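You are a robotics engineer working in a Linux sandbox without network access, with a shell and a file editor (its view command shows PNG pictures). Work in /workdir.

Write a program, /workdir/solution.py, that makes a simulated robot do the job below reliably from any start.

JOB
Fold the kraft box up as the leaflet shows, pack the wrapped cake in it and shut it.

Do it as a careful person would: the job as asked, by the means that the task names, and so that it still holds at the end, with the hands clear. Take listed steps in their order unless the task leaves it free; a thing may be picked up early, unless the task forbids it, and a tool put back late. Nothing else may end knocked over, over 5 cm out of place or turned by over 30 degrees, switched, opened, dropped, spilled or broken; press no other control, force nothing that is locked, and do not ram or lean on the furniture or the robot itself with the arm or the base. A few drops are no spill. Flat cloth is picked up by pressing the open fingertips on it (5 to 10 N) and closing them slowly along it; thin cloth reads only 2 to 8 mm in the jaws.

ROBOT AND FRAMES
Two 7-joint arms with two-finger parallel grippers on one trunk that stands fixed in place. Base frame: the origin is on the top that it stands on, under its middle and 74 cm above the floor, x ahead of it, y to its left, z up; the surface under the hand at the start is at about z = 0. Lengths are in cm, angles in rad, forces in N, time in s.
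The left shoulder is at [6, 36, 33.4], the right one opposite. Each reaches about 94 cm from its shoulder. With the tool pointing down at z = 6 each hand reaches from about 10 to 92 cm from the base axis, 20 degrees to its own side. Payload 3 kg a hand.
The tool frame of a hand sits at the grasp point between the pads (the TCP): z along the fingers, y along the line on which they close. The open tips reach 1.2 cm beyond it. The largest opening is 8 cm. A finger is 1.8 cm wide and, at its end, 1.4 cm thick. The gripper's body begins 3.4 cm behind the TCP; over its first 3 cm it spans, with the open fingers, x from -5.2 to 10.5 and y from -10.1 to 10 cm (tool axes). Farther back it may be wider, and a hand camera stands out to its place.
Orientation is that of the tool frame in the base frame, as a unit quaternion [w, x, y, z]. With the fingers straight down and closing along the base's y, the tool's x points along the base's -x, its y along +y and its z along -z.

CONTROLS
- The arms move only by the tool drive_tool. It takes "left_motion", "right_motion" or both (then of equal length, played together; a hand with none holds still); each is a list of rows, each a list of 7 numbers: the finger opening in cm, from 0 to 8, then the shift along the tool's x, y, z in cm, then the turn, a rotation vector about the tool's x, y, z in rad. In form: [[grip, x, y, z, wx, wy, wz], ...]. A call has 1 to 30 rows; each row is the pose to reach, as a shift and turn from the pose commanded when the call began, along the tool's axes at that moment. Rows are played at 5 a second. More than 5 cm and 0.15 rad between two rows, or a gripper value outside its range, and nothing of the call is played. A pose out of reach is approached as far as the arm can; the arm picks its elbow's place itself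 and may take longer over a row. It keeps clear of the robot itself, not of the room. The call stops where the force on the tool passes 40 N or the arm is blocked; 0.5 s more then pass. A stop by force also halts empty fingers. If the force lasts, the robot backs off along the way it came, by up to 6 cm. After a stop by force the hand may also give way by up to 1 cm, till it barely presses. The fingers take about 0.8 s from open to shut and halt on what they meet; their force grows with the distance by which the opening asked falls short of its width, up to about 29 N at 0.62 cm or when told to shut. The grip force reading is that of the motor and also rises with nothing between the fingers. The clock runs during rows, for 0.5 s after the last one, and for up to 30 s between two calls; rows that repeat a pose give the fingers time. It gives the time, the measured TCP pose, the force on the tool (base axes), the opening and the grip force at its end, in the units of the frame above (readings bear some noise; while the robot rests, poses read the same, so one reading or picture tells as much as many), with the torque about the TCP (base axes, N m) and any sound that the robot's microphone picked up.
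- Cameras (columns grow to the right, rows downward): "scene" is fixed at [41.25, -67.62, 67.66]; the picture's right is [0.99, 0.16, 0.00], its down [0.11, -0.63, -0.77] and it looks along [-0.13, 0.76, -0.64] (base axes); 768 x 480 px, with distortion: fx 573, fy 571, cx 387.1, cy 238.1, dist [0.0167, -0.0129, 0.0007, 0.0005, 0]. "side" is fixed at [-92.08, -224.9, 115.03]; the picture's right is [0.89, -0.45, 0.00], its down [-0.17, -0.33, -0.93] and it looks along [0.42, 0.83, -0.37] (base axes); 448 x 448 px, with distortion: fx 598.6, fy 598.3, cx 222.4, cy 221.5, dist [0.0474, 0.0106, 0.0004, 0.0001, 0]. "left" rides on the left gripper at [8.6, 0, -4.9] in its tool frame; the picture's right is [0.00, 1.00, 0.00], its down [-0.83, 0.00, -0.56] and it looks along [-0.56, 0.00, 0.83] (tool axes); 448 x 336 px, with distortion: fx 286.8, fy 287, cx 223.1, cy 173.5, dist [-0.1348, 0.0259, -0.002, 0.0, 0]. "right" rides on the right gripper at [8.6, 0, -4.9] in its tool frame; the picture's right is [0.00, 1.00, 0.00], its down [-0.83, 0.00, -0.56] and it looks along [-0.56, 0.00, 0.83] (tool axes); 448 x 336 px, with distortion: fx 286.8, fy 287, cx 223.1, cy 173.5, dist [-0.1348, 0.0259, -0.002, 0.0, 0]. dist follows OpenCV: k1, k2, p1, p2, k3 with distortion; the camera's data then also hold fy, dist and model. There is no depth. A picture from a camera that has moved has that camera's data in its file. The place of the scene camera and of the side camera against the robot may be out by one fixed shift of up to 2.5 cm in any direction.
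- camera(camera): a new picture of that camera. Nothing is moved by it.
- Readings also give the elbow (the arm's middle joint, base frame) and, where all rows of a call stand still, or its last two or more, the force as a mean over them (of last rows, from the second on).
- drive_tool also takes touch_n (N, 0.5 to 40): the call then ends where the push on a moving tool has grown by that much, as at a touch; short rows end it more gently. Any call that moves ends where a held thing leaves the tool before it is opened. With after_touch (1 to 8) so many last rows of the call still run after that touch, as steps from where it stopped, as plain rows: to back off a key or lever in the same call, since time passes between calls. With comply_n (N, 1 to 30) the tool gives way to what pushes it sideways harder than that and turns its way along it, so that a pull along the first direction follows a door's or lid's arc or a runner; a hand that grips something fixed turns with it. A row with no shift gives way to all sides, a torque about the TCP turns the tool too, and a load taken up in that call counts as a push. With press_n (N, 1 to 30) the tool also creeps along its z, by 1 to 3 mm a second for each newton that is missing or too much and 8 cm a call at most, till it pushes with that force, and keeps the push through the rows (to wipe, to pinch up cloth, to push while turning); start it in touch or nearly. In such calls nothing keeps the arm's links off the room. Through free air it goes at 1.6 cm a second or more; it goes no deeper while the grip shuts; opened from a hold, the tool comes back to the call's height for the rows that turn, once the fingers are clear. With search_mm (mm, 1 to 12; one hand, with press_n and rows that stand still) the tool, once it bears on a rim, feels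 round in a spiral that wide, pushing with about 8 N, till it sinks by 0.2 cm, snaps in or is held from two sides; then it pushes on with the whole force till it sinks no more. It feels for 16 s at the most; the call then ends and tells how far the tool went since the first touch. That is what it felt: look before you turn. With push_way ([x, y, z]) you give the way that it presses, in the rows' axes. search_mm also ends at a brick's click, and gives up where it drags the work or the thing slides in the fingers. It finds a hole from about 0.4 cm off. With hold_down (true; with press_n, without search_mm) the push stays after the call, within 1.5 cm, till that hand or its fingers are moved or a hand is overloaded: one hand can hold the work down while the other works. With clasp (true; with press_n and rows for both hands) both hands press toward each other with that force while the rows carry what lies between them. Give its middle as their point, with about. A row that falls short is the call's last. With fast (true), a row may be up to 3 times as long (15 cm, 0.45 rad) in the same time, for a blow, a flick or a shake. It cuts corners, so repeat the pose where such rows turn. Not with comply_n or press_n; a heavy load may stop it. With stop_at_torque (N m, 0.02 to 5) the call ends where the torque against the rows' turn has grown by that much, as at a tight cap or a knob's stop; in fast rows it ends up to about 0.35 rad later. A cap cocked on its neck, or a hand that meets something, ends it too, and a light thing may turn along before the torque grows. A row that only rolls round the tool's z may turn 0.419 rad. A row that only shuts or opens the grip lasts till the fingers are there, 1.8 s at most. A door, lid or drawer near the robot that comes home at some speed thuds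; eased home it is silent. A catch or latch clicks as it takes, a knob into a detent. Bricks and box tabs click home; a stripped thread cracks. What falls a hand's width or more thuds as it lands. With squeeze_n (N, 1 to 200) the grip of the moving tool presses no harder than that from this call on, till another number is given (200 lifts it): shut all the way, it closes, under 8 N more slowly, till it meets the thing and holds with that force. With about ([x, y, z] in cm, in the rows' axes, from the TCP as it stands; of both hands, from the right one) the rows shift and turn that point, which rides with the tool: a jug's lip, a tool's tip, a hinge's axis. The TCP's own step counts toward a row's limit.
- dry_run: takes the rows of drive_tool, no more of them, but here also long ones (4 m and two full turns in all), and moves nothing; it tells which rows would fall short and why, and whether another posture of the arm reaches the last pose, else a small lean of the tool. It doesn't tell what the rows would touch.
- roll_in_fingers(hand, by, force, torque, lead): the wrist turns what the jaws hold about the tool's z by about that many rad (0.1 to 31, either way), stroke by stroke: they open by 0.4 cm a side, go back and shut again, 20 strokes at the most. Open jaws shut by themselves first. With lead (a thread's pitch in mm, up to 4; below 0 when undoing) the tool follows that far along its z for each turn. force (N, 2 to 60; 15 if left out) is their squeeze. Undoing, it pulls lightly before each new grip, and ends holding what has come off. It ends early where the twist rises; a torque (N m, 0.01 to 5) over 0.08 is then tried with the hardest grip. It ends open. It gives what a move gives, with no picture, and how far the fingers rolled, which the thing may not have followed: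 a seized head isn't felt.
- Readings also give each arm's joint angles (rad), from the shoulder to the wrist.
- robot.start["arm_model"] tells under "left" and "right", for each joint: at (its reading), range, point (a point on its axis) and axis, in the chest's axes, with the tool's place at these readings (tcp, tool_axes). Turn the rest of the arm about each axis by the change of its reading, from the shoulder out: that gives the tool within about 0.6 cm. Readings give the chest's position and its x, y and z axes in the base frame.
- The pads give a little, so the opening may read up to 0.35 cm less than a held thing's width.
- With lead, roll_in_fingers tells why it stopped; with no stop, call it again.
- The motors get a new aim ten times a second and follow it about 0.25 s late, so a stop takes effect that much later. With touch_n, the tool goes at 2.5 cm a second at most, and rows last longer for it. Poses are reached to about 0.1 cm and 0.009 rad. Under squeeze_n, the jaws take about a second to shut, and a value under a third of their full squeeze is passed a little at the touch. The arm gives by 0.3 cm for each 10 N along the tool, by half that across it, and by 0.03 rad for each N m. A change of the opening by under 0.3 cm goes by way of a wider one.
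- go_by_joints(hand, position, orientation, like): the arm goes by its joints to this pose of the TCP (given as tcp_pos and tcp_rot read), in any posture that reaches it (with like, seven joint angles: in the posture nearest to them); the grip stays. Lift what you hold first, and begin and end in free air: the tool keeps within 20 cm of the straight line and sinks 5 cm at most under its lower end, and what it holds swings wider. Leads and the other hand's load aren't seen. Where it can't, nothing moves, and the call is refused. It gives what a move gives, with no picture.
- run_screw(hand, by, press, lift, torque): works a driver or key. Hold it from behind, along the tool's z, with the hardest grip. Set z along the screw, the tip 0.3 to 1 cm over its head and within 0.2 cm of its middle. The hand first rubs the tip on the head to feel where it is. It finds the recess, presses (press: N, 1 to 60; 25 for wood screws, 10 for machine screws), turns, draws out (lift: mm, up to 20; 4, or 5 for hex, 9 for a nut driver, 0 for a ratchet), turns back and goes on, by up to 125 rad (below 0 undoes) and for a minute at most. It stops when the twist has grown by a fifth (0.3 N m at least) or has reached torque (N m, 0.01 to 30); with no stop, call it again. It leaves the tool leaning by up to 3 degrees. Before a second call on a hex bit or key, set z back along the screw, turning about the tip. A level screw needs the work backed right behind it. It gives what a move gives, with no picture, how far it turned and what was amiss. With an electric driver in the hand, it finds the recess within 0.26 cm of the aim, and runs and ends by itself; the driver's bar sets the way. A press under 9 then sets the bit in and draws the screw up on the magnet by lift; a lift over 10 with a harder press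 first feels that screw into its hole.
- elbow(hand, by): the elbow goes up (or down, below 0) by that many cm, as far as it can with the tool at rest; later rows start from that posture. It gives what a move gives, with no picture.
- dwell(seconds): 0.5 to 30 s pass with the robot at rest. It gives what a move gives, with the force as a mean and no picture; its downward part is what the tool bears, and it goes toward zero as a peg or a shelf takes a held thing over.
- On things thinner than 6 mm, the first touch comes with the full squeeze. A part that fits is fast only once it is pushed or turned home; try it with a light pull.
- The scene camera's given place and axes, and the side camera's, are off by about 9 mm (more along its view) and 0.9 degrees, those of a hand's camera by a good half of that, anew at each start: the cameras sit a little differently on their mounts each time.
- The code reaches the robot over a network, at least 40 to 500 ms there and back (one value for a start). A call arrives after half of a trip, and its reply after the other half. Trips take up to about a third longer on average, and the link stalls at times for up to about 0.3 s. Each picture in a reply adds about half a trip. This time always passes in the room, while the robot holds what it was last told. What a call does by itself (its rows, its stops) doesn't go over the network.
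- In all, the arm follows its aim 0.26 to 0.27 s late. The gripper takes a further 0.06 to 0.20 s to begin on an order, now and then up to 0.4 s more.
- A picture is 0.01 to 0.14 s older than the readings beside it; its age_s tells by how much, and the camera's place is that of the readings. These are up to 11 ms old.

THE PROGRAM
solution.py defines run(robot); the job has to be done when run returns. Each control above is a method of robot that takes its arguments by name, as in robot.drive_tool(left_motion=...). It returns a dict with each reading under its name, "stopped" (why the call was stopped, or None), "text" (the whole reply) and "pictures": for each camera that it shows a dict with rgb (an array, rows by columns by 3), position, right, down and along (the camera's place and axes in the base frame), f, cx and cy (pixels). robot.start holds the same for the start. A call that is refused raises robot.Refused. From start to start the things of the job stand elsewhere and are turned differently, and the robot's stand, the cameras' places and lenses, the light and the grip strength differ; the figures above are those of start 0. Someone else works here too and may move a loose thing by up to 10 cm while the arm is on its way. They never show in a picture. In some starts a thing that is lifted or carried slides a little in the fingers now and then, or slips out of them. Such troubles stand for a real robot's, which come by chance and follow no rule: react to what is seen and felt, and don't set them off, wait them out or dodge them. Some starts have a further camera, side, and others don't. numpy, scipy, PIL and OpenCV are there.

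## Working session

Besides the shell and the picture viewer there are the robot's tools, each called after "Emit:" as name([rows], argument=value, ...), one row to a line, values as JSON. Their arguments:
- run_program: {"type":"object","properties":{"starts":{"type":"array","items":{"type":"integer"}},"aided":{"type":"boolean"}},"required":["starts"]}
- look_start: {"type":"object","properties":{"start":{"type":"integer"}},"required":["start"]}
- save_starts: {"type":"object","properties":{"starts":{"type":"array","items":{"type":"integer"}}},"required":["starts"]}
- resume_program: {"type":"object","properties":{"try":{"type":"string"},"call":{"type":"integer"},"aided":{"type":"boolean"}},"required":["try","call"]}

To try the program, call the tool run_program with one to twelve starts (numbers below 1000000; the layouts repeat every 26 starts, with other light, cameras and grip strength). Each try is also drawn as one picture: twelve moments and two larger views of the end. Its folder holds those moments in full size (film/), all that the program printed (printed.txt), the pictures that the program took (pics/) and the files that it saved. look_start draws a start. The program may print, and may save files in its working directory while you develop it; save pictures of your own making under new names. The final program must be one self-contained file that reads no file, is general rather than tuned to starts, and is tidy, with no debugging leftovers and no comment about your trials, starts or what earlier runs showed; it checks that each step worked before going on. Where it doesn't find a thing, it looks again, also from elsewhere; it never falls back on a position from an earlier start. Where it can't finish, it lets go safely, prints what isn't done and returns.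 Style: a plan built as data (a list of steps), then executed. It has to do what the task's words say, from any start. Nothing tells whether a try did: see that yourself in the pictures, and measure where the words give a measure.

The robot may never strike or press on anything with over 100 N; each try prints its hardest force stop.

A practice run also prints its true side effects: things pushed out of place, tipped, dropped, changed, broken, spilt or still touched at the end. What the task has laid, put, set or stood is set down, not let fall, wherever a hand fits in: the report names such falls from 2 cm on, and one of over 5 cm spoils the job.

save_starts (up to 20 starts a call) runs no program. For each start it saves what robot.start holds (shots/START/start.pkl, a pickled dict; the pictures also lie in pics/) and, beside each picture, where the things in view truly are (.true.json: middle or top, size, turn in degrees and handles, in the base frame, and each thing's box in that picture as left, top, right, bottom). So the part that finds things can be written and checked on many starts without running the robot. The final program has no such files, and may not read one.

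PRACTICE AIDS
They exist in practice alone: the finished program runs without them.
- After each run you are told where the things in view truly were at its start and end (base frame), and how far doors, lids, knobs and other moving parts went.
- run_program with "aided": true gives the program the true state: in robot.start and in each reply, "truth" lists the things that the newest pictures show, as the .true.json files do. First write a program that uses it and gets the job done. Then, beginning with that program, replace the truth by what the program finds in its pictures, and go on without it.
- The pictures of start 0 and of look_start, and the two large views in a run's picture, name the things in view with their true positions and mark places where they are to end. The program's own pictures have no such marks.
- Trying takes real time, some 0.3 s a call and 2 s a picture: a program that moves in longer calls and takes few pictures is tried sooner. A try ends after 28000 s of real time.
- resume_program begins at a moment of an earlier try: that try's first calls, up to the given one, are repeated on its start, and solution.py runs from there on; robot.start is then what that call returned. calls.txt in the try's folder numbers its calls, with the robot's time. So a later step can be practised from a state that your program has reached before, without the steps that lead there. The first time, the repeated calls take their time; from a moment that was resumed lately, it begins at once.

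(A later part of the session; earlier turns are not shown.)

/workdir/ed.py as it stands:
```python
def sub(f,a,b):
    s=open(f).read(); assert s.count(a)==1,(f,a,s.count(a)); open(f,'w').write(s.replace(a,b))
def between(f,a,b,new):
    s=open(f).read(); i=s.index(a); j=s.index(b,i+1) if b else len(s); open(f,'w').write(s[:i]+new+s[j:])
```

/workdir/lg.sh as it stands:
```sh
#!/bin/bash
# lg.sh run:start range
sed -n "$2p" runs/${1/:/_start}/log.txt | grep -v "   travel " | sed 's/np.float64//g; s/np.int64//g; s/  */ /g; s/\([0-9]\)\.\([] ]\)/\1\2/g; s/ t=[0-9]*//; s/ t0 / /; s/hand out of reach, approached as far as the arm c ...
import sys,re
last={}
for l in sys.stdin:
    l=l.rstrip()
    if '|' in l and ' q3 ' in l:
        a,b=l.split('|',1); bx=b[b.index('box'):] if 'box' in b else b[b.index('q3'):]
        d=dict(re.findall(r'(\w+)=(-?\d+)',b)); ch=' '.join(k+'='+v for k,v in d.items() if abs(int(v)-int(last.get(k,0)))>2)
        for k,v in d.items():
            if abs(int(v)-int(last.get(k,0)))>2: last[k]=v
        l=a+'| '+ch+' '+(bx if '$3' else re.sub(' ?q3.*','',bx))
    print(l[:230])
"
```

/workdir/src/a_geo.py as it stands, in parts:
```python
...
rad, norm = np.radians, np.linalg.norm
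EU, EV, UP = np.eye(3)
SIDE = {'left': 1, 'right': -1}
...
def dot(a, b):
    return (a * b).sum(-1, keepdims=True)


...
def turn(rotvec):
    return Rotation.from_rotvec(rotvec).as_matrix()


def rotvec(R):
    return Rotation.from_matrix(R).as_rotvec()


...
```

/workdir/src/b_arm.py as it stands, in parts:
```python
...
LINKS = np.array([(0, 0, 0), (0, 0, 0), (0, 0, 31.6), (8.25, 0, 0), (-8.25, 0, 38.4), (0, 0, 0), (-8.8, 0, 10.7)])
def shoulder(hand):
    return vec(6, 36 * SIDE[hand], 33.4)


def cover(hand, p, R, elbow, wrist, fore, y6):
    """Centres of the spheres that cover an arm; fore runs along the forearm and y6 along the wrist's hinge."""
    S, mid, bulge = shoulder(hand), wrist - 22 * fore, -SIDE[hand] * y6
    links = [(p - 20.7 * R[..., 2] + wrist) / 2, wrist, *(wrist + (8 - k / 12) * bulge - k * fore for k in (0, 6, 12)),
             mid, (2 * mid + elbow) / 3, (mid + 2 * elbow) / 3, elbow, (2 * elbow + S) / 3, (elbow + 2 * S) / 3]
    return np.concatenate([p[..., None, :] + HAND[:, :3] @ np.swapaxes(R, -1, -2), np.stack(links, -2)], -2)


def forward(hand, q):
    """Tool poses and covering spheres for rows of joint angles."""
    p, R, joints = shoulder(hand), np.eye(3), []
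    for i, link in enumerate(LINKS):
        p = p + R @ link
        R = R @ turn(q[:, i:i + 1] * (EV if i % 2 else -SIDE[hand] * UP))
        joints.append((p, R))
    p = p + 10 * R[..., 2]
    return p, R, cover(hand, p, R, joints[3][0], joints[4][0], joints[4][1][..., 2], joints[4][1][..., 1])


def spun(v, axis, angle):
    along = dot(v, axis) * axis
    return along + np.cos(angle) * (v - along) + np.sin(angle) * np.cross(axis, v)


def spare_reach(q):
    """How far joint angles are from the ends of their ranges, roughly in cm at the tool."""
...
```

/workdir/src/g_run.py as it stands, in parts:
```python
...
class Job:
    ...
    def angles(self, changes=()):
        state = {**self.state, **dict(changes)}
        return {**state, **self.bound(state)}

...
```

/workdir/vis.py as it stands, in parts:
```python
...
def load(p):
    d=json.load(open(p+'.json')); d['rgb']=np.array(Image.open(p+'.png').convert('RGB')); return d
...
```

```bash
cd /workdir && grep -c refused runs/06[2-6]*/log.txt; grep -h -B1 refused runs/06[2-6]*/log.txt | cut -c1-200 | head -60; cat diag.py feas.py
```

```text
runs/062_start26/log.txt:2
runs/062_start27/log.txt:2
runs/062_start28/log.txt:3
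runs/062_start31/log.txt:7
runs/062_start36/log.txt:2
runs/062_start40/log.txt:6
runs/062_start45/log.txt:2
runs/062_start50/log.txt:4
runs/063_start27/log.txt:0
runs/064_start27/log.txt:0
runs/065_start27/log.txt:0
runs/066_start53/log.txt:0
runs/066_start54/log.txt:0
runs/066_start57/log.txt:0
runs/066_start61/log.txt:3
runs/066_start64/log.txt:0
runs/066_start72/log.txt:3
   travel left stops 0 score 0.2 room 2.7 0
   jump refused it found no way there; nothing moved
--
   travel right stops 0 score 0.2 room 2.7 0
   jump refused it found no way there; nothing moved
--
   travel left stops 0 score 0.2 room 2.7 0
   jump refused it found no way there; nothing moved
--
   travel right stops 0 score 0.1 room 2.6 0
   jump refused it found no way there; nothing moved
--
   travel left stops 0 score 0.0 room 2.5 0
   jump refused it found no way there; nothing moved
--
   travel right stops 0 score 0.1 room 2.6 0
   jump refused it found no way there; nothing moved
--
   travel left stops 0 score 0.0 room 0.0 0
   jump refused it found no way there; nothing moved
--
   travel left stops 0 score 0.2 room 2.7 0
   jump refused it found no way there; nothing moved
--
   travel right stops 0 score 0.3 room 2.8 0
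   jump refused it found no way there; nothing moved
--
   travel right stops 0 score 1.0 room 3.5 0
   jump refused it found no way there; nothing moved
--
   travel right stops 0 score 0.0 room 1.7 0
   jump refused it found no way there; nothing moved
--
   travel left stops 0 score 1.9 room 4.4 0
   jump refused it found no way there; nothing moved
--
   travel left stops 0 score 1.9 room 4.4 0
   jump refused it found no way there; nothing moved
--
   travel left stops 0 score 1.9 room 4.4 0
   jump refused it found no way there; nothing moved
--
   travel left stops 0 score 0.2 room 2.7 0
   jump refused it found no way there; nothing moved
--
   travel right stops 0 score 0.1 room 2.6 0
   jump refused it found no way there; nothing moved
--
   travel left stops 0 score 0.1 room 2.6 0
   jump refused it found no way there; nothing moved
--
   travel right stops 0 score 0.0 room 2.5 0
   jump refused it found no way there; nothing moved
--
   travel right stops 1 score 0.0 room 2.0 26
   jump refused it found no way there; nothing moved
--
   travel left stops 0 score 0.9 room 3.4 0
   jump refused it found no way there; nothing moved
--
from feas import *
def why(room,place,job,worker,state):
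    hands={'work':worker,'hold':OTHER[worker]}; P=place[None]; out={}
    def put(k,v): out[k]=min(out.get(k,99),round(float(v),1))
    pts=card_points(*job['states']); X=placed(P,pts)
    put('card/things',0.6+0.8*room.things_gap(X).min()); put('card/body',1+0.8*body_gap(X[:,pts[:,2]>0.5]).min(initial=99)); put('table',room.on_table(P,job['ground'])[0])
    for fr in key_frames(job['moves'],{'hold':grasp_way(state,job['grasp'])} if job['grasp'] else {}):
        S=dict(room.parked)
        for r,w in fr.items():
            h=hands[r]; q,sp,s=posture(h,*posed(place,*w[:2])); S[h]=s
            m=np.minimum((q-LOWEST)*LEVER,(HIGHEST-q)*LEVER)
            put(r+(' q%d'%(m.argmin()+1) if m.min()<sp+1e-6 else ' swing'),sp)
            b=(body_gap(s,SIDE[h])-RADII)[:-2]; put(r+' body%d'%b.argmin(),b.min()); put(r+' things',(room.things_gap(s)-RADII).min())
        put('arms',arm_gap(S['left'],S['right'],RADII+SWAY))
    return {k:v for k,v in sorted(out.items(),key=lambda x:x[1]) if v<min(out.values())+1.2}
def draw(room,place,state,name,extra=()):
    im=np.full((700,900,3),255,np.uint8); px=lambda P:np.c_[450-5*np.atleast_2d(P)[:,1],420-5*np.atleast_2d(P)[:,0]].astype(np.int32)
    for s in (1,-1): cv2.circle(im,tuple(map(int,px(vec(6,36*s))[0])),46,(0,0,0))
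    cv2.circle(im,(450,420),27,(0,0,0))
    for e in room.edges: cv2.line(im,(0,420-5*e),(900,420-5*e),(150,150,150))
    for pl_,sz,c in ((room.tray,TRAY,(0,150,0)),(room.leaflet,LEAFLET,(200,0,0))):
        cv2.polylines(im,[px(placed(pl_,np.pad(rect(-sz[0]/2,sz[0]/2,-sz[1]/2,sz[1]/2),((0,0),(0,1)))))],True,c)
    for p,c in ((place,(0,100,200)),*extra):
        for k in folded(state).values(): cv2.polylines(im,[px(placed(p,k))],True,c)
    return im
if __name__=='__main__':
  ims=[]
  for s in map(int,sys.argv[1:]):
    room,place=room_of(s); state={'front':59,'tuck':63}
    G=np.stack(np.meshgrid(np.arange(-4,41,2.),np.arange(-31,31,2.),rad(np.arange(0,360,10)),indexing='ij'),-1).reshape(-1,3)
    jobs=variants(raise_walls,state,*PLAN[2][1:]); card=room.card_room(G,card_points(*jobs[0]['states'])); res=[]
    for job,w in product(jobs,SIDE):
        sp=room.fold_room(G,card,job,w,-1,state); i=sp.argmax(); res.append((sp[i],G[i],job,w))
    res.sort(key=lambda r:-r[0]); print('==',s)
    for sp,p,job,w in res[:4]: print('  %.1f'%sp,(p*[1,1,57.3]).round(),w,job['choice'],why(room,p,job,w,state))
    ims.append(draw(room,place,state,s,[(res[0][1],(0,0,255))])[100:600,100:800])
  while len(ims)%2: ims.append(0*ims[0])
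  cv2.imwrite('pics/diag.png',np.vstack([np.hstack(ims[i:i+2]) for i in range(0,len(ims),2)]))
import sys,time,pickle
exec(''.join(open(f'src/{f}.py').read() for f in('a_geo','b_arm','c_ops','d_plan')))
s=open('src/g_run.py').read(); exec(s[s.index('TUCK_HOLDS ='):])
L=pickle.load(open('lay.pkl','rb'))
def pl(t): return vec(t[0][0],t[0][1],rad(t[2]))
def room_of(s):
    l=L[s]; b=pl(l['kraft box']); c=pl(l['wrapped cake'])
    if 'box leaflet' in l: lf=pl(l['box leaflet']); back=placed(lf,np.pad(rect(-21,21,-9.65,9.65),((0,0),(0,1))))[:,0].max(); e=(back-78,back); lo,hi=-85,back
    else: lf=vec(b[0]-44,b[1],rad(90)); e=(-42,{10:29,8:35,15:35,20:35}.get(s,31)); lo,hi=lf[0]-10,85
    return Room((lo,-max(67,-c[1]+16)),(hi,max(67,c[1]+16)),e,{'leaflet':(lf,LEAFLET),'tray':(c,TRAY),'cake':(c,CAKE+TRAY_FLOOR*UP)}),b
if __name__=='__main__':
  N=int(sys.argv[1])
  for s in map(int,sys.argv[2:]):
    room,place=room_of(s); state={}; held=None; print('==',s,place[:2],np.degrees(place[2]).round())
    for b,*ch in PLAN[:N]:
        t=time.time(); r=Routes(room,place,state,held); t1=time.time(); jobs=variants(b,state,*ch); name=b.__name__
        try: job,w,legs,place,spare=choose(r,jobs)
        except Failed: print(name,'NONE',np.isfinite(r.cost[0]).sum()); job=jobs[0]; state={**state,**job['after']}; held=None; continue
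        print('%-10s %-5s %s spare %.1f'%(name,w,np.r_[place[:2],np.degrees(wrap(place[2]))].round(),spare),job['choice'],[(g[0][0]+str(g[1][0])[0],*g[1][1:],len(p)) for g,p in legs],'%.0f+%.0fs'%(t1-t,time.time()-t1),flush=True)
        state={**state,**job['after']}; held=(OTHER[w],job['grasp']) if job['grasp'] else None
```

```bash
cd /workdir && cat > /tmp/e1.py <<'EOF'
from ed import *
between('src/b_arm.py','def forward(hand, q):','def spun(','''def forward(hand, q):
    """Tool poses and covering spheres for rows of joint angles."""
    p, R, joints = linked(hand, q)
    return p, R, cover(hand, p, R, joints[3][0], joints[4][0], joints[4][1][..., 2], joints[4][1][..., 1])


def follow(hand, q, p, R):
    """Rows of joint angles after the tool has been driven to poses close by: the arm takes the least change of its joints."""
    for _ in range(2):
        at, axes, joints = linked(hand, q)
        J = np.stack([np.c_[np.cross(axis, at - point) / 100, axis] for point, _, axis in joints], -1)
        miss = np.c_[(p - at) / 100, rotvec(R @ np.swapaxes(axes, 1, 2))]
        q = q + dot(np.swapaxes(J, 1, 2), np.linalg.solve(J @ np.swapaxes(J, 1, 2) + 1e-5 * np.eye(6), miss[..., None]).swapaxes(1, 2))[..., 0]
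    return q


''')
sub('src/b_arm.py','def forward(hand, q):','''def linked(hand, q):
    """Tool poses for rows of joint angles, and each joint's place, frame and axis."""
    p, R, joints = shoulder(hand), np.eye(3), []
    for i, link in enumerate(LINKS):
        axis = EV if i % 2 else -SIDE[hand] * UP
        p, R = p + R @ link, R @ turn(q[:, i:i + 1] * axis)
        joints.append((p, R, R @ axis))
    return p + 10 * R[..., 2], R, joints


def forward(hand, q):''')
EOF
PYTHONPATH=. python3 /tmp/e1.py
cat > q21.py <<'EOF'
from vb import *
E=[]
for d in sorted(glob.glob('runs/066_*')):
    for n,Q,m,o in pickle.load(open(d+'/motions.pkl','rb')):
        for k,rows in m.items():
            h=k[:-7]; q0=np.array(Q[0][h])[None]; q1=np.array(Q[1][h])[None]; p0,R0,_=forward(h,q0); q=q0; rows=np.array(rows)
            if 'press_n' in o or 'touch_n' in o or len(rows)<2: continue
            # shift so that the last row ends at the measured pose
            p1,R1,S1=forward(h,q1)
            for r in rows: q=follow(h,q,p0+R0@r[1:4],R0@turn(r[4:]))
            miss=norm(forward(h,q)[0]-p1)
            q=follow(h,q,p1,R1)
            E.append((norm(forward(h,q)[2]-S1,axis=-1).max(),abs(q-q1).max(),miss,d[9:],n,h,len(rows),q0[0],q[0],q1[0]))
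e=np.array([x[:3] for x in E]); print(len(e),np.percentile(e,[50,90,97,99],axis=0))
for x in sorted(E,key=lambda x:-x[0])[:14]: print('%.1f %.2f %.1f'%x[:3],*x[3:])
EOF
python3 q21.py
```

```text
789 [[0.05 0.01 0.14]
 [0.43 0.04 0.32]
 [1.65 0.12 0.73]
 [4.62 0.43 1.94]]
25.6 1.26 0.1 start53 361 left 2 [ 0.33  0.66  0.99  2.29  1.72 -0.19 -0.96] [ 0.24  1.19  1.27  2.08  1.64 -0.85 -1.14] [1.06 0.41 0.25 2.42 0.87 0.09 0.12]
23.9 0.79 0.1 start72 389 left 11 [-0.9  -0.62  2.09  2.32  1.62  0.58 -0.04] [-0.84 -0.5   1.82  2.83  2.19  0.91 -0.91] [-0.23  0.27  1.03  2.72  2.27  0.34 -1.48]
19.7 0.77 2.0 start57 347 left 11 [-0.67 -0.7   2.01  2.33  1.66  0.64  0.01] [-0.15  0.28  1.1   2.73  2.39  0.32 -1.58] [-0.74 -0.34  1.87  2.84  2.24  0.76 -1.01]
9.6 0.37 5.5 start72 119 left 6 [ 0.45 -0.07  0.81  2.95 -2.    0.52 -0.31] [ 0.18 -0.47  1.18  2.94 -1.94  0.13 -0.18] [ 0.48 -0.2   0.81  2.98 -1.9   0.42 -0.38]
9.1 1.88 14.8 start53 294 left 3 [-0.09 -0.26  1.28  2.85  1.82  0.5  -0.66] [-1.64 -0.13  2.82  2.71  2.07  0.34 -0.99] [ 0.18  0.28  0.94  2.63  2.23  0.12 -1.32]
8.0 0.72 1.9 start54 157 left 6 [ 1.37  0.39  0.13  2.3  -1.24  0.79 -0.67] [ 1.39  0.27  0.19  2.34 -1.11  0.85 -0.75] [ 0.7   0.42  0.91  2.32 -1.31  1.08 -0.67]
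5.5 0.36 0.0 start61 340 left 4 [-0.99  0.39  1.08  2.46  0.21  0.8  -1.5 ] [-1.73  0.11  1.73  2.57  0.65  0.94 -1.96] [-1.38 -0.07  1.38  2.55  0.81  1.05 -2.07]
5.1 0.50 0.3 start54 115 left 6 [ 1.32  0.43  0.16  2.22 -1.23  0.81 -0.72] [ 1.36  0.29  0.24  2.26 -1.07  0.9  -0.81] [ 0.89  0.38  0.73  2.24 -1.21  1.04 -0.74]
4.5 0.46 0.4 start54 206 left 6 [ 1.33  0.44  0.16  2.21 -1.23  0.81 -0.72] [ 1.36  0.28  0.24  2.27 -1.07  0.9  -0.81] [ 0.92  0.36  0.7   2.25 -1.2   1.02 -0.75]
4.3 0.44 0.2 start64 338 right 2 [ 0.7   0.7   0.65  1.95  2.42 -0.4  -1.42] [ 0.77  0.83  0.64  1.79  2.41 -0.64 -1.42] [ 1.    0.76  0.29  1.74  2.85 -0.57 -1.79]
4.1 0.42 0.2 start61 360 right 2 [ 0.64  0.71  0.65  1.93  2.44 -0.41 -1.47] [ 0.72  0.83  0.63  1.78  2.43 -0.64 -1.46] [ 0.94  0.76  0.3   1.73  2.85 -0.57 -1.81]
3.8 0.38 0.1 start72 396 left 2 [ 0.58  0.69  0.64  1.97  2.46 -0.38 -1.45] [ 0.66  0.82  0.62  1.8   2.44 -0.63 -1.46] [ 0.86  0.76  0.33  1.75  2.83 -0.57 -1.78]
3.2 0.23 0.3 start61 353 right 11 [-0.85 -0.64  2.09  2.3   1.61  0.59 -0.03] [ 0.1   0.21  0.8   2.71  2.2   0.4  -1.35] [-0.13  0.29  1.    2.69  2.24  0.33 -1.46]
2.2 0.19 0.2 start64 336 right 3 [ 0.34  0.48  0.8   2.36  2.54  0.26 -1.63] [ 0.61  0.56  0.64  2.12  2.63 -0.11 -1.64] [ 0.63  0.54  0.64  2.15  2.47 -0.1  -1.45]
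```

```bash
cd /workdir && ./lg.sh 066:61 262,333 | cut -c1-200
```

```text
 fits find *4.15/0.92 sd 0.20 err [ 0.14 0.11 -0.47] lw+10 rw+6
 room here 2.3
340 go l [-7.3 19.5 17.5] F [ 1 -1 -0] g=0.18 | B=82 F=88 lbe=76 lfe=82 lw=-10 lo=6 L=-64 rbe=75 rfe=81 rw=-6 T=55 box [ 0.3 -0.1 -0.5] t10
341 travel r [23.7 0 12.1] F [-0 -0 -0] g=7.98 |  box [ 0.4 -0.1 -0.5] t10
344 settle r [21.7 -0 7.6] F [-0 -0 0] g=7.98 |  box [ 0.4 -0.2 -0.5] t10
345 go r [18.2 -0 4.7] F [-0 -1 -1] g=7.98 |  box [ 0.4 -0.2 -0.5] t10
346 go r [16.5 0.1 9.7] F [-1 -0 -0] g=7.98 | B=85 ri=7 ro=24 rt=8 box [ 0.3 0.2 -0.5] t4
347 go r [14.1 -0 11.9] F [-1 -1 -0] g=7.98 | rbe=78 ro=39 box [ 0.3 0.1 -0.5]
348 go r [11.6 -0.1 13.4] F [ 1 0 -0] g=7.01 | B=82 F=84 rbe=82 rfe=84 ro=55 box [ 0.4 -0.1 0.5] t1
349 go r [ 8.6 -0.1 13.9] F [-0 0 -0] g=6.04 | rbe=86 rfe=87 ro=73 box [ 0.4 -0 0.5]
350 go r [ 5.8 -0.1 13.3] F [-1 -0 0] g=5.19 | L=-61 rbe=90 rfe=90 ro=90 box [ 0.4 -0 -0.5]
351 go r [ 3.6 -0.2 11.8] F [1 1 1] g=4.04 | rbe=95 rfe=96 ri=12 rt=40 box [0.6 0.1 0.5]
352 wait r [ 3.6 -0.2 11.8] F [ 1 -0 2] g=4.04 |  box [0.6 0.1 0.5]
353 go r [23.6 0 7.6] F [-0 0 1] g=6.96 | rbe=80 rfe=81 ri=1 ro=46 rt=19 box [ 0.3 -0 -0.5]
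354 go r [19 0.1 8.3] F [ 1 -1 0] g=6.96 | ro=52 box [ 0.3 -0 -0.5]
355 go r [15.5 -0.1 9.2] F [ 1 1 -0] g=6.96 | F=81 rbe=86 rfe=85 ro=69 box [ 0.3 -0 -0.5]
356 go r [12.5 -0.1 8.8] F [ 0 -0 0] g=6.96 | rfe=88 ro=83 rt=24 box [ 0.3 -0 -0.5]
357 go r [ 9 -0 8.6] F [-2 1 0] g=5.62 | rbe=90 ri=8 ro=90 rt=34 box [ 0.4 -0 0.5]
358 go r [ 7.5 -0.1 7.6] F [-1 1 2] g=5.27 | rbe=93 rfe=94 ri=12 rt=72 box [ 0.4 -0 0.5]
359 go r [ 7 -0.1 6.1] F [-0 -1 2] g=4.94 | rbe=89 rfe=90 ri=42 rt=75 box [ 0.3 -0 -0.5]
360 go r [ 7.4 -0.2 4.8] F [-2 0 0] g=3.21 | ri=75 rt=72 box [ 0 -0.1 -0.5]
 !! right : row 1 (row 1: joint 5, 6 at its end (1 is at the shoulder); short by 0.1 cm and 0.087 rad)
 ?? arms 2.3 2/22 | l body 21.9 #21 at [42 30 38] q [-1.37 -0.12 1.52 2.55 0.76 0.94 -1.9 ] | r body 9.2 #21 at [28 17 26] q [ 0.94 0.76 0.3 1.73 2.85 -0.57 -1.8 ]
FAILED a hand was stopped on its way
 !! right : row 5 (row 5: joint 5, 6 at its end (1 is at the shoulder); short by 2.4 cm and 0.017 rad)
 ?? arms 3.2 2/22 | l body 21.8 #21 at [42 30 38] q [-1.36 -0.13 1.5 2.55 0.78 0.94 -1.9 ] | r body 9.3 #21 at [28 17 28] q [ 0.91 0.72 0.33 1.76 2.85 -0.57 -1.81]
 refused go_by_joints it found no way there; nothing moved
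 refused go_by_joints it found no way there; nothing moved
 refused go_by_joints it found no way there; nothing moved
 fits find 1.36/0.12 1.49/0.13 1.70/0.11 1.62/0.12 1.65/0.12 2.49/0.55 2.58/0.53 *3.31/0.70 3.26/0.65 3.21/0.57 sd 0.39 err [ 0.25 0.05 -0.05] lw+10 ri-41 rt-18
CK 369 roll_side {'tuck': 61, 'front': 83, ('front ear', 1): 81, ('front ear', -1): 81, 'back': 72, 'lid': -85, ('back ear', -1): 81, ('back ear', 1): 81, ('outer', 1): 48, ('top', 1): 22, ('inner', 1
== right ((-1, 25, -1), 1, 1) spare 2.9 [(('left', ('tuck', -1, 25, -1)), array([ 30., 21., 273]))]
 fits glance *7.58/0.88 sd 0.53 err [-0.08 -0.02 0.26] lw+10 ri-41
376 take1 l [-4.4 23.8 8.1] F [-0 1 0] g=0.21 | B=63 L=-80 rbe=75 ri=45 rw=-3 ro=48 T=78 box [ 0.7 -0.2 1.3] t1
381 take3 l [-4.2 20.7 12.5] F [ 1 0 -1] g=0.18 | B=75 L=-74 rt=39 T=66 box [-0.1 1.3 0.3] t1
382 slid l [-4.2 20.8 12.6] F [1 0 0] g=0.18 |  box [-0.2 1.1 -0 ]
382 slid l [-4.2 20.8 12.6] F [1 0 0] g=0.18 |  box [-0.2 1.1 -0 ]
 fits find 5.14/0.74 *5.15/0.75 sd 0.32 err [ 0.26 -0.05 -0.51] lw+10 ri-40 rt-17
 room here 2.0
385 go l [-4.9 19.4 16.6] F [-0 0 -0] g=0.18 | B=78 L=-65 rfe=81 T=58 box [ 0.2 0.6 -0.5] t3
388 travel r [23.6 0.1 7.7] F [-1 0 0] g=6.96 |  box [ 0.2 0.6 -0.5] t3
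389 go r [19 -0.1 8.3] F [ 0 -0 0] g=6.96 |  box [ 0.2 0.6 -0.5] t3
390 go r [15.5 -0 9.2] F [ 0 -1 0] g=6.96 |  box [ 0.2 0.6 -0.5] t3
391 go r [12.6 -0.1 8.8] F [-0 -0 0] g=6.96 | rbe=78 ro=51 box [ 0.2 0.6 -0.5] t2
392 go r [ 9.1 -0 8.6] F [-0 1 -1] g=5.58 | L=-60 rbe=85 rfe=86 ro=72 box [ 0.3 0.6 -0.5] t1
393 go r [ 7.6 -0.1 7.4] F [ 0 0 -0] g=5.18 | ri=54 ro=80 rt=46 T=55 box [ 0.3 0.6 -0.5]
394 go r [6.8 0 6.7] F [-3 -0 12] g=4.56 | B=81 rbe=104 rfe=92 ri=96 ro=91 rt=16 box [ 0.3 0.6 -0.5]
395 go r [6.6 0.1 6.8] F [-9 0 36] g=3.87 | rfe=101 ri=114 rt=1 box [ 0.1 0.6 -0.5]
 !! stopped in row 2 (right hand): the force on the tool passed its limit at 42 N (the readings are from after the stop); the commanded pose is now the measured one
 ?? arms 11.7 10/11 | l body 24.6 #21 at [45 33 38] q [-0.2 0.07 0.28 2.46 0.57 0.91 1.33] | r body 6.6 #22 at [18 12 27] q [ 1.49 0.49 -0.33 2.23 0.45 0.4 0.74]
FAILED a hand was stopped on its way
 fits find 4.69/0.75 4.08/0.72 4.65/0.75 5.22/0.80 4.76/0.70 4.70/0.72 4.08/0.72 4.66/0.72 *5.23/0.80 4.80/0.74 sd 0.22 err [ 0.5 -0.14 0.14] lw+10 ri-22
CK 402 roll_side {'tuck': 59, 'front': 83, ('front ear', 1): 81, ('front ear', -1): 81, 'back': 68, 'lid': -80, ('back ear', -1): 81, ('back ear', 1): 81, ('outer', 1): 58, ('top', 1): 25, ('inner', 1
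== right ((0, 0, -1), 1, 1) spare 1.8 [(('left', ('front', 1, 30, 1)), array([ 26., 21., 282])), (('left', ('tuck', 0, 0, -1)), array([ 24., 17., 282]))]
 fits glance *5.30/0.92 sd 0.11 err [ 0.05 -0.25 -0.13] ri-22 ro+8
 !! stopped in row 2 (left hand): the force on the tool passed its limit at 43 N (the readings are from after the stop); the commanded pose is now the measured one
 ?? arms 28.2 19/30 | l body 6.8 #11 at [13 8 16] q [ 0.56 -0.01 0.58 2.81 -0.41 0.83 -3.15] | r body 16.9 #28 at [-12 -28 60] q [-0.43 -0.89 -0 2.75 -0 1.28 -0.43]
FAILED a hand was stopped on its way
GAVE UP
 ALL B=65 F=82 lbe=75 lfe=81 lw=-10 L=-79 rbe=77 rfe=81 ri=81 rw=-3 ro=52 rt=27 T=56 cpu 107 t 860 calls 410
```

```bash
cd /workdir && ./lg.sh 066:53 228,300 | cut -c1-200
```

```text
301 go l [-8.6 -0 13.9] F [-1 0 0] g=5.99 | B=84 F=83 lbe=87 lfe=87 li=6 lw=-11 lo=74 lt=7 L=-62 rbe=78 rfe=81 rw=-12 T=53 box [-0.2 0 -0.2]
302 go l [-5.7 -0.1 13.4] F [-0 0 1] g=5.01 | lbe=90 lfe=90 lo=90 box [-0.2 0 -0.2]
303 go l [-3.6 -0 11.9] F [-1 -0 1] g=4.15 | li=12 lt=40 box [-0.6 0.1 -1.2]
304 wait l [-3.6 -0 11.8] F [-1 -0 0] g=4.06 |  box [-0.6 0.1 -1.2]
305 go l [-23.7 -0.1 7.8] F [1 0 0] g=6.97 | lbe=81 lfe=81 li=1 lo=46 lt=20 box [-0.1 0.1 -0.2]
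306 go l [-19.1 -0.1 8.4] F [-0 0 0] g=6.97 | lo=52 box [-0.1 0.1 -0.2]
307 go l [-15.5 -0 9.2] F [-2 1 1] g=6.97 | lbe=86 lfe=86 lo=69 box [-0.1 0.1 -0.2]
308 go l [-12.5 -0 8.8] F [-1 -0 0] g=6.96 | lo=83 lt=25 box [-0.2 0 -0.2]
309 go l [-9.1 -0.1 8.6] F [-0 -1 0] g=5.65 | lbe=90 lfe=90 li=7 lo=90 lt=33 box [-0.6 0.1 -1.2]
310 go l [-7.5 -0.1 7.6] F [-1 0 2] g=5.24 | li=22 lt=64 box [-0.5 0.1 -0.2]
311 go l [-7 0 6] F [-0 1 0] g=4.47 | li=49 lt=71 box [-0.1 0.1 -0.2]
312 go l [-7.5 -0 4.9] F [-0 1 1] g=2.92 | li=72 lt=76 box [-0 -0 0.8]
 !! left : row 2 (row 2: joint 5, 6 at its end (1 is at the shoulder); short by 0.2 cm and 0.122 rad)
 ?? arms 1.3 22/10 | l body 3.8 #21 at [ 20 -18 26] q [ 1.07 0.73 0.29 1.8 2.84 -0.57 -1.78] | r body 14.2 #10 at [ 31 -28 24] q [ 0.28 -0.26 -0.16 2.85 0.66 0.78 -1.76]
313 go l [-7.8 -0.1 4.6] F [-1 0 1] g=1.61 | li=89 box [-0.3 -0.1 -0.2]
314 squeezed l [-8.3 -0.1 4.7] F [1 1 1] g=0.72 | li=112 lt=68 L=-66 T=56 box [-0.3 0.1 0.8] t2
 ?? arms 1.4 22/10 | l body 3.7 #21 at [ 19 -18 26] q [ 0.95 0.74 0.44 1.85 2.66 -0.56 -1.63] | r body 14.2 #10 at [ 31 -28 24] q [ 0.28 -0.26 -0.16 2.85 0.66 0.78 -1.76]
316 pushed l [-8.2 -0.1 4.6] F [ 1 -0 1] g=0.73 | B=87 li=109 lt=71 box [-0.3 -0.2 0.8] t1
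 !! left : row 1 (row 1: joint 5, 6 at its end (1 is at the shoulder); short by 0.1 cm and 0.07 rad)
 ?? arms 1.5 22/10 | l body 4.3 #21 at [ 21 -18 26] q [ 1.08 0.73 0.26 1.8 2.87 -0.58 -1.81] | r body 14.2 #10 at [ 31 -28 24] q [ 0.28 -0.26 -0.16 2.85 0.66 0.78 -1.75]
318 squeezed l [-8.5 -0.1 4.7] F [1 0 2] g=0.67 |  box [ 0.1 -0.3 0.8] t1
320 pushed l [-8.4 -0.1 4 ] F [-4 -2 22] g=0.82 | li=94 lt=85 box [ 0 -0.3 -0.2]
 !! left : row 1 (row 1: joint 5, 6 at its end (1 is at the shoulder); short by 0.4 cm and 0.07 rad)
 !! heard: click, click
 ?? arms 1.1 22/10 | l body 4.0 #21 at [ 21 -19 25] q [ 1.09 0.75 0.26 1.78 2.86 -0.59 -1.79] | r body 14.2 #10 at [ 31 -28 24] q [ 0.28 -0.26 -0.16 2.85 0.66 0.78 -1.75]
FAILED a hand was stopped on its way
 !! left : row 5 (row 5: joint 5, 6 at its end (1 is at the shoulder); short by 2.5 cm and 0.017 rad)
 ?? arms 2.0 22/10 | l body 4.1 #21 at [ 20 -18 26] q [ 1.09 0.71 0.26 1.83 2.85 -0.57 -1.78] | r body 14.2 #10 at [ 31 -28 24] q [ 0.28 -0.26 -0.16 2.85 0.66 0.78 -1.76]
 fits find 2.91/0.40 3.08/0.39 3.70/0.27 4.13/0.50 *4.36/0.53 2.96/0.14 2.89/0.17 2.57/0.34 3.68/0.49 3.85/0.52 sd 0.81 err [-0.18 -1.61 0.23] L+15 rw+11 lw+10 B-14 lt-22 lbe-8 lo-11 li+18
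 fits find 6.48/0.62 6.43/0.58 7.18/0.41 7.65/0.64 7.92/0.64 6.45/0.59 4.89/0.13 5.30/0.14 6.75/0.51 *7.94/0.65 sd 0.23 err [-0.12 0.09 -0.28] lw+11 lt-22 lbe-9 lo-10 li+18 lfe-8 rw+11
 fits find 5.61/0.65 5.40/0.63 5.72/0.62 6.04/0.58 *6.60/0.78 5.62/0.65 5.40/0.63 4.76/0.20 6.04/0.58 6.59/0.77 sd 0.16 err [-0.06 -0.03 0.03] rw+11 lt-22 li+18 lo-6 lbe-6 lw+10
CK 335 roll_side {'tuck': 58, 'front': 86, ('front ear', 1): 81, ('front ear', -1): 81, 'back': 83, 'lid': -90, ('back ear', 1): 81, ('back ear', -1): 81, ('outer', -1): 79, ('top', -1): 65, ('inner',
== left ((1, 25, -1), -1, -1) spare 2.9 [(('right', ('tuck', 1, 25, -1)), array([ 20., -19., -106]))]
 tray 0.82 [ 15.4 -57.8 88.6]
 cake 0.91 [-0.04 -0.19 -0.38]
 fits glance *6.51/0.74 sd 0.67 err [ 0.88 -0.18 -0.07] rw+11 lw+11 lbe-8 lt-22 li+18
344 take1 r [ 4.3 21.7 8.8] F [-0 -0 -0] g=0.18 | L=-87 T=71 box [ 0.8 -0.4 -0.1] t7
348 take3 r [ 4.2 20.7 12.6] F [-0 0 0] g=0.18 | L=-78 T=61 box [ 0.8 -0.6 -0.1] t1
 mend 3.4 [ 1.54 -0 -1.56 0.01 -0.11 -0.06 0.07]
349 slid r [ 4.2 20.7 12.6] F [-0 0 1] g=0.18 |  box [ 0.8 -0.6 0 ] t1
349 slid r [ 4.2 20.7 12.6] F [-0 0 1] g=0.18 |  box [ 0.8 -0.6 0 ] t1
 fits find 5.10/0.74 *5.10/0.74 sd 0.21 err [-0.16 0.21 -0.23] rw+11 lw+11 lt-22 lbe-8 lo-10 li+18 lfe-8
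 room here 1.9
353 go r [ 5.2 19.4 16.7] F [-0 0 -0] g=0.18 | L=-67 T=53 box [-0.2 -1 -0.2] t4
355 travel l [-23.5 -0 7.7] F [ 0 -1 -0] g=7.00 |  box [-0.2 -1 -0.2] t3
356 go l [-18.9 -0.1 8.3] F [-0 1 -1] g=7.00 | L=-64 box [-0.2 -1 -0.2] t3
357 go l [-15.4 -0.1 9.1] F [ 0 0 -1] g=7.00 |  box [-0.2 -1 -0.2] t2
358 go l [-12.5 -0 8.7] F [-0 -0 -1] g=7.00 |  box [-0.2 -1 -0.2] t2
359 go l [-9 -0.1 8.5] F [1 0 0] g=5.59 |  box [-0.2 -1 -0.2] t2
360 go l [-7.4 -0 7.4] F [ 1 -0 0] g=5.28 | T=50 box [-0.2 -1 -0.2] t2
361 go l [-7 -0.1 6 ] F [ 0 -0 1] g=4.47 | L=-61 box [-0.2 -1 -0.2] t1
362 go l [-7.3 -0.1 4.8] F [-0 -0 0] g=2.79 |  box [-0.2 -1 -0.2]
363 go l [-7.8 -0 4.4] F [-0 -0 0] g=1.59 |  box [-0.2 -1 -0.2] t1
364 squeezed l [-8.4 -0 4.6] F [0 1 0] g=0.62 |  box [-0 -0.9 -0.2]
 ?? arms 13.3 19/2 | l body 7.1 #22 at [12 -8 25] q [ 1.55 0.46 -0.28 2.37 0.36 0.34 0.68] | r body 14.4 #2 at [ 32 -30 24] q [-0.74 -0.36 0.81 2.82 0.96 0.97 1.2 ]
366 pushed l [-8.2 0.1 4 ] F [0 0 1] g=0.68 |  box [-0.1 -1 -0.2]
367 click l [-8.3 0 4.2] F [ 0 -0 -0] g=0.68 |  box [-0 -0.9 -0.2]
368 go l [-8.5 -0.1 13.4] F [-1 -1 0] g=2.97 |  box [-0.2 -1 -0.2]
369 go r [ 5.1 20.7 12.6] F [-1 -0 -1] g=0.18 | L=-78 T=61 box [-0 -0.7 -0.2]
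 fits find *3.79/0.80 3.64/0.71 2.23/0.61 2.96/0.60 3.11/0.48 3.64/0.71 sd 0.19 err [-0.2 0.01 -0.31] rw+11 lw+11
CK 372 roll_side {'tuck': 60, 'front': 85, ('front ear', 1): 81, ('front ear', -1): 90, 'back': 85, 'lid': -85, ('back ear', 1): 81, ('back ear', -1): 90, ('outer', -1): 90, ('top', -1): 90, ('inner',
== right ((0, 0, -1), 1, 1) spare 2.7 [(('right', ('tuck', 1, 25, -1)), array([ 22., -19., -96])), (('left', ('tuck', 0, 0, -1)), array([ 22., -5., -46]))]
375 slid r [ 4.3 20.8 12.5] F [ 0 0 -0] g=0.18 |  box [ 0.9 -0.6 -0.3]
```

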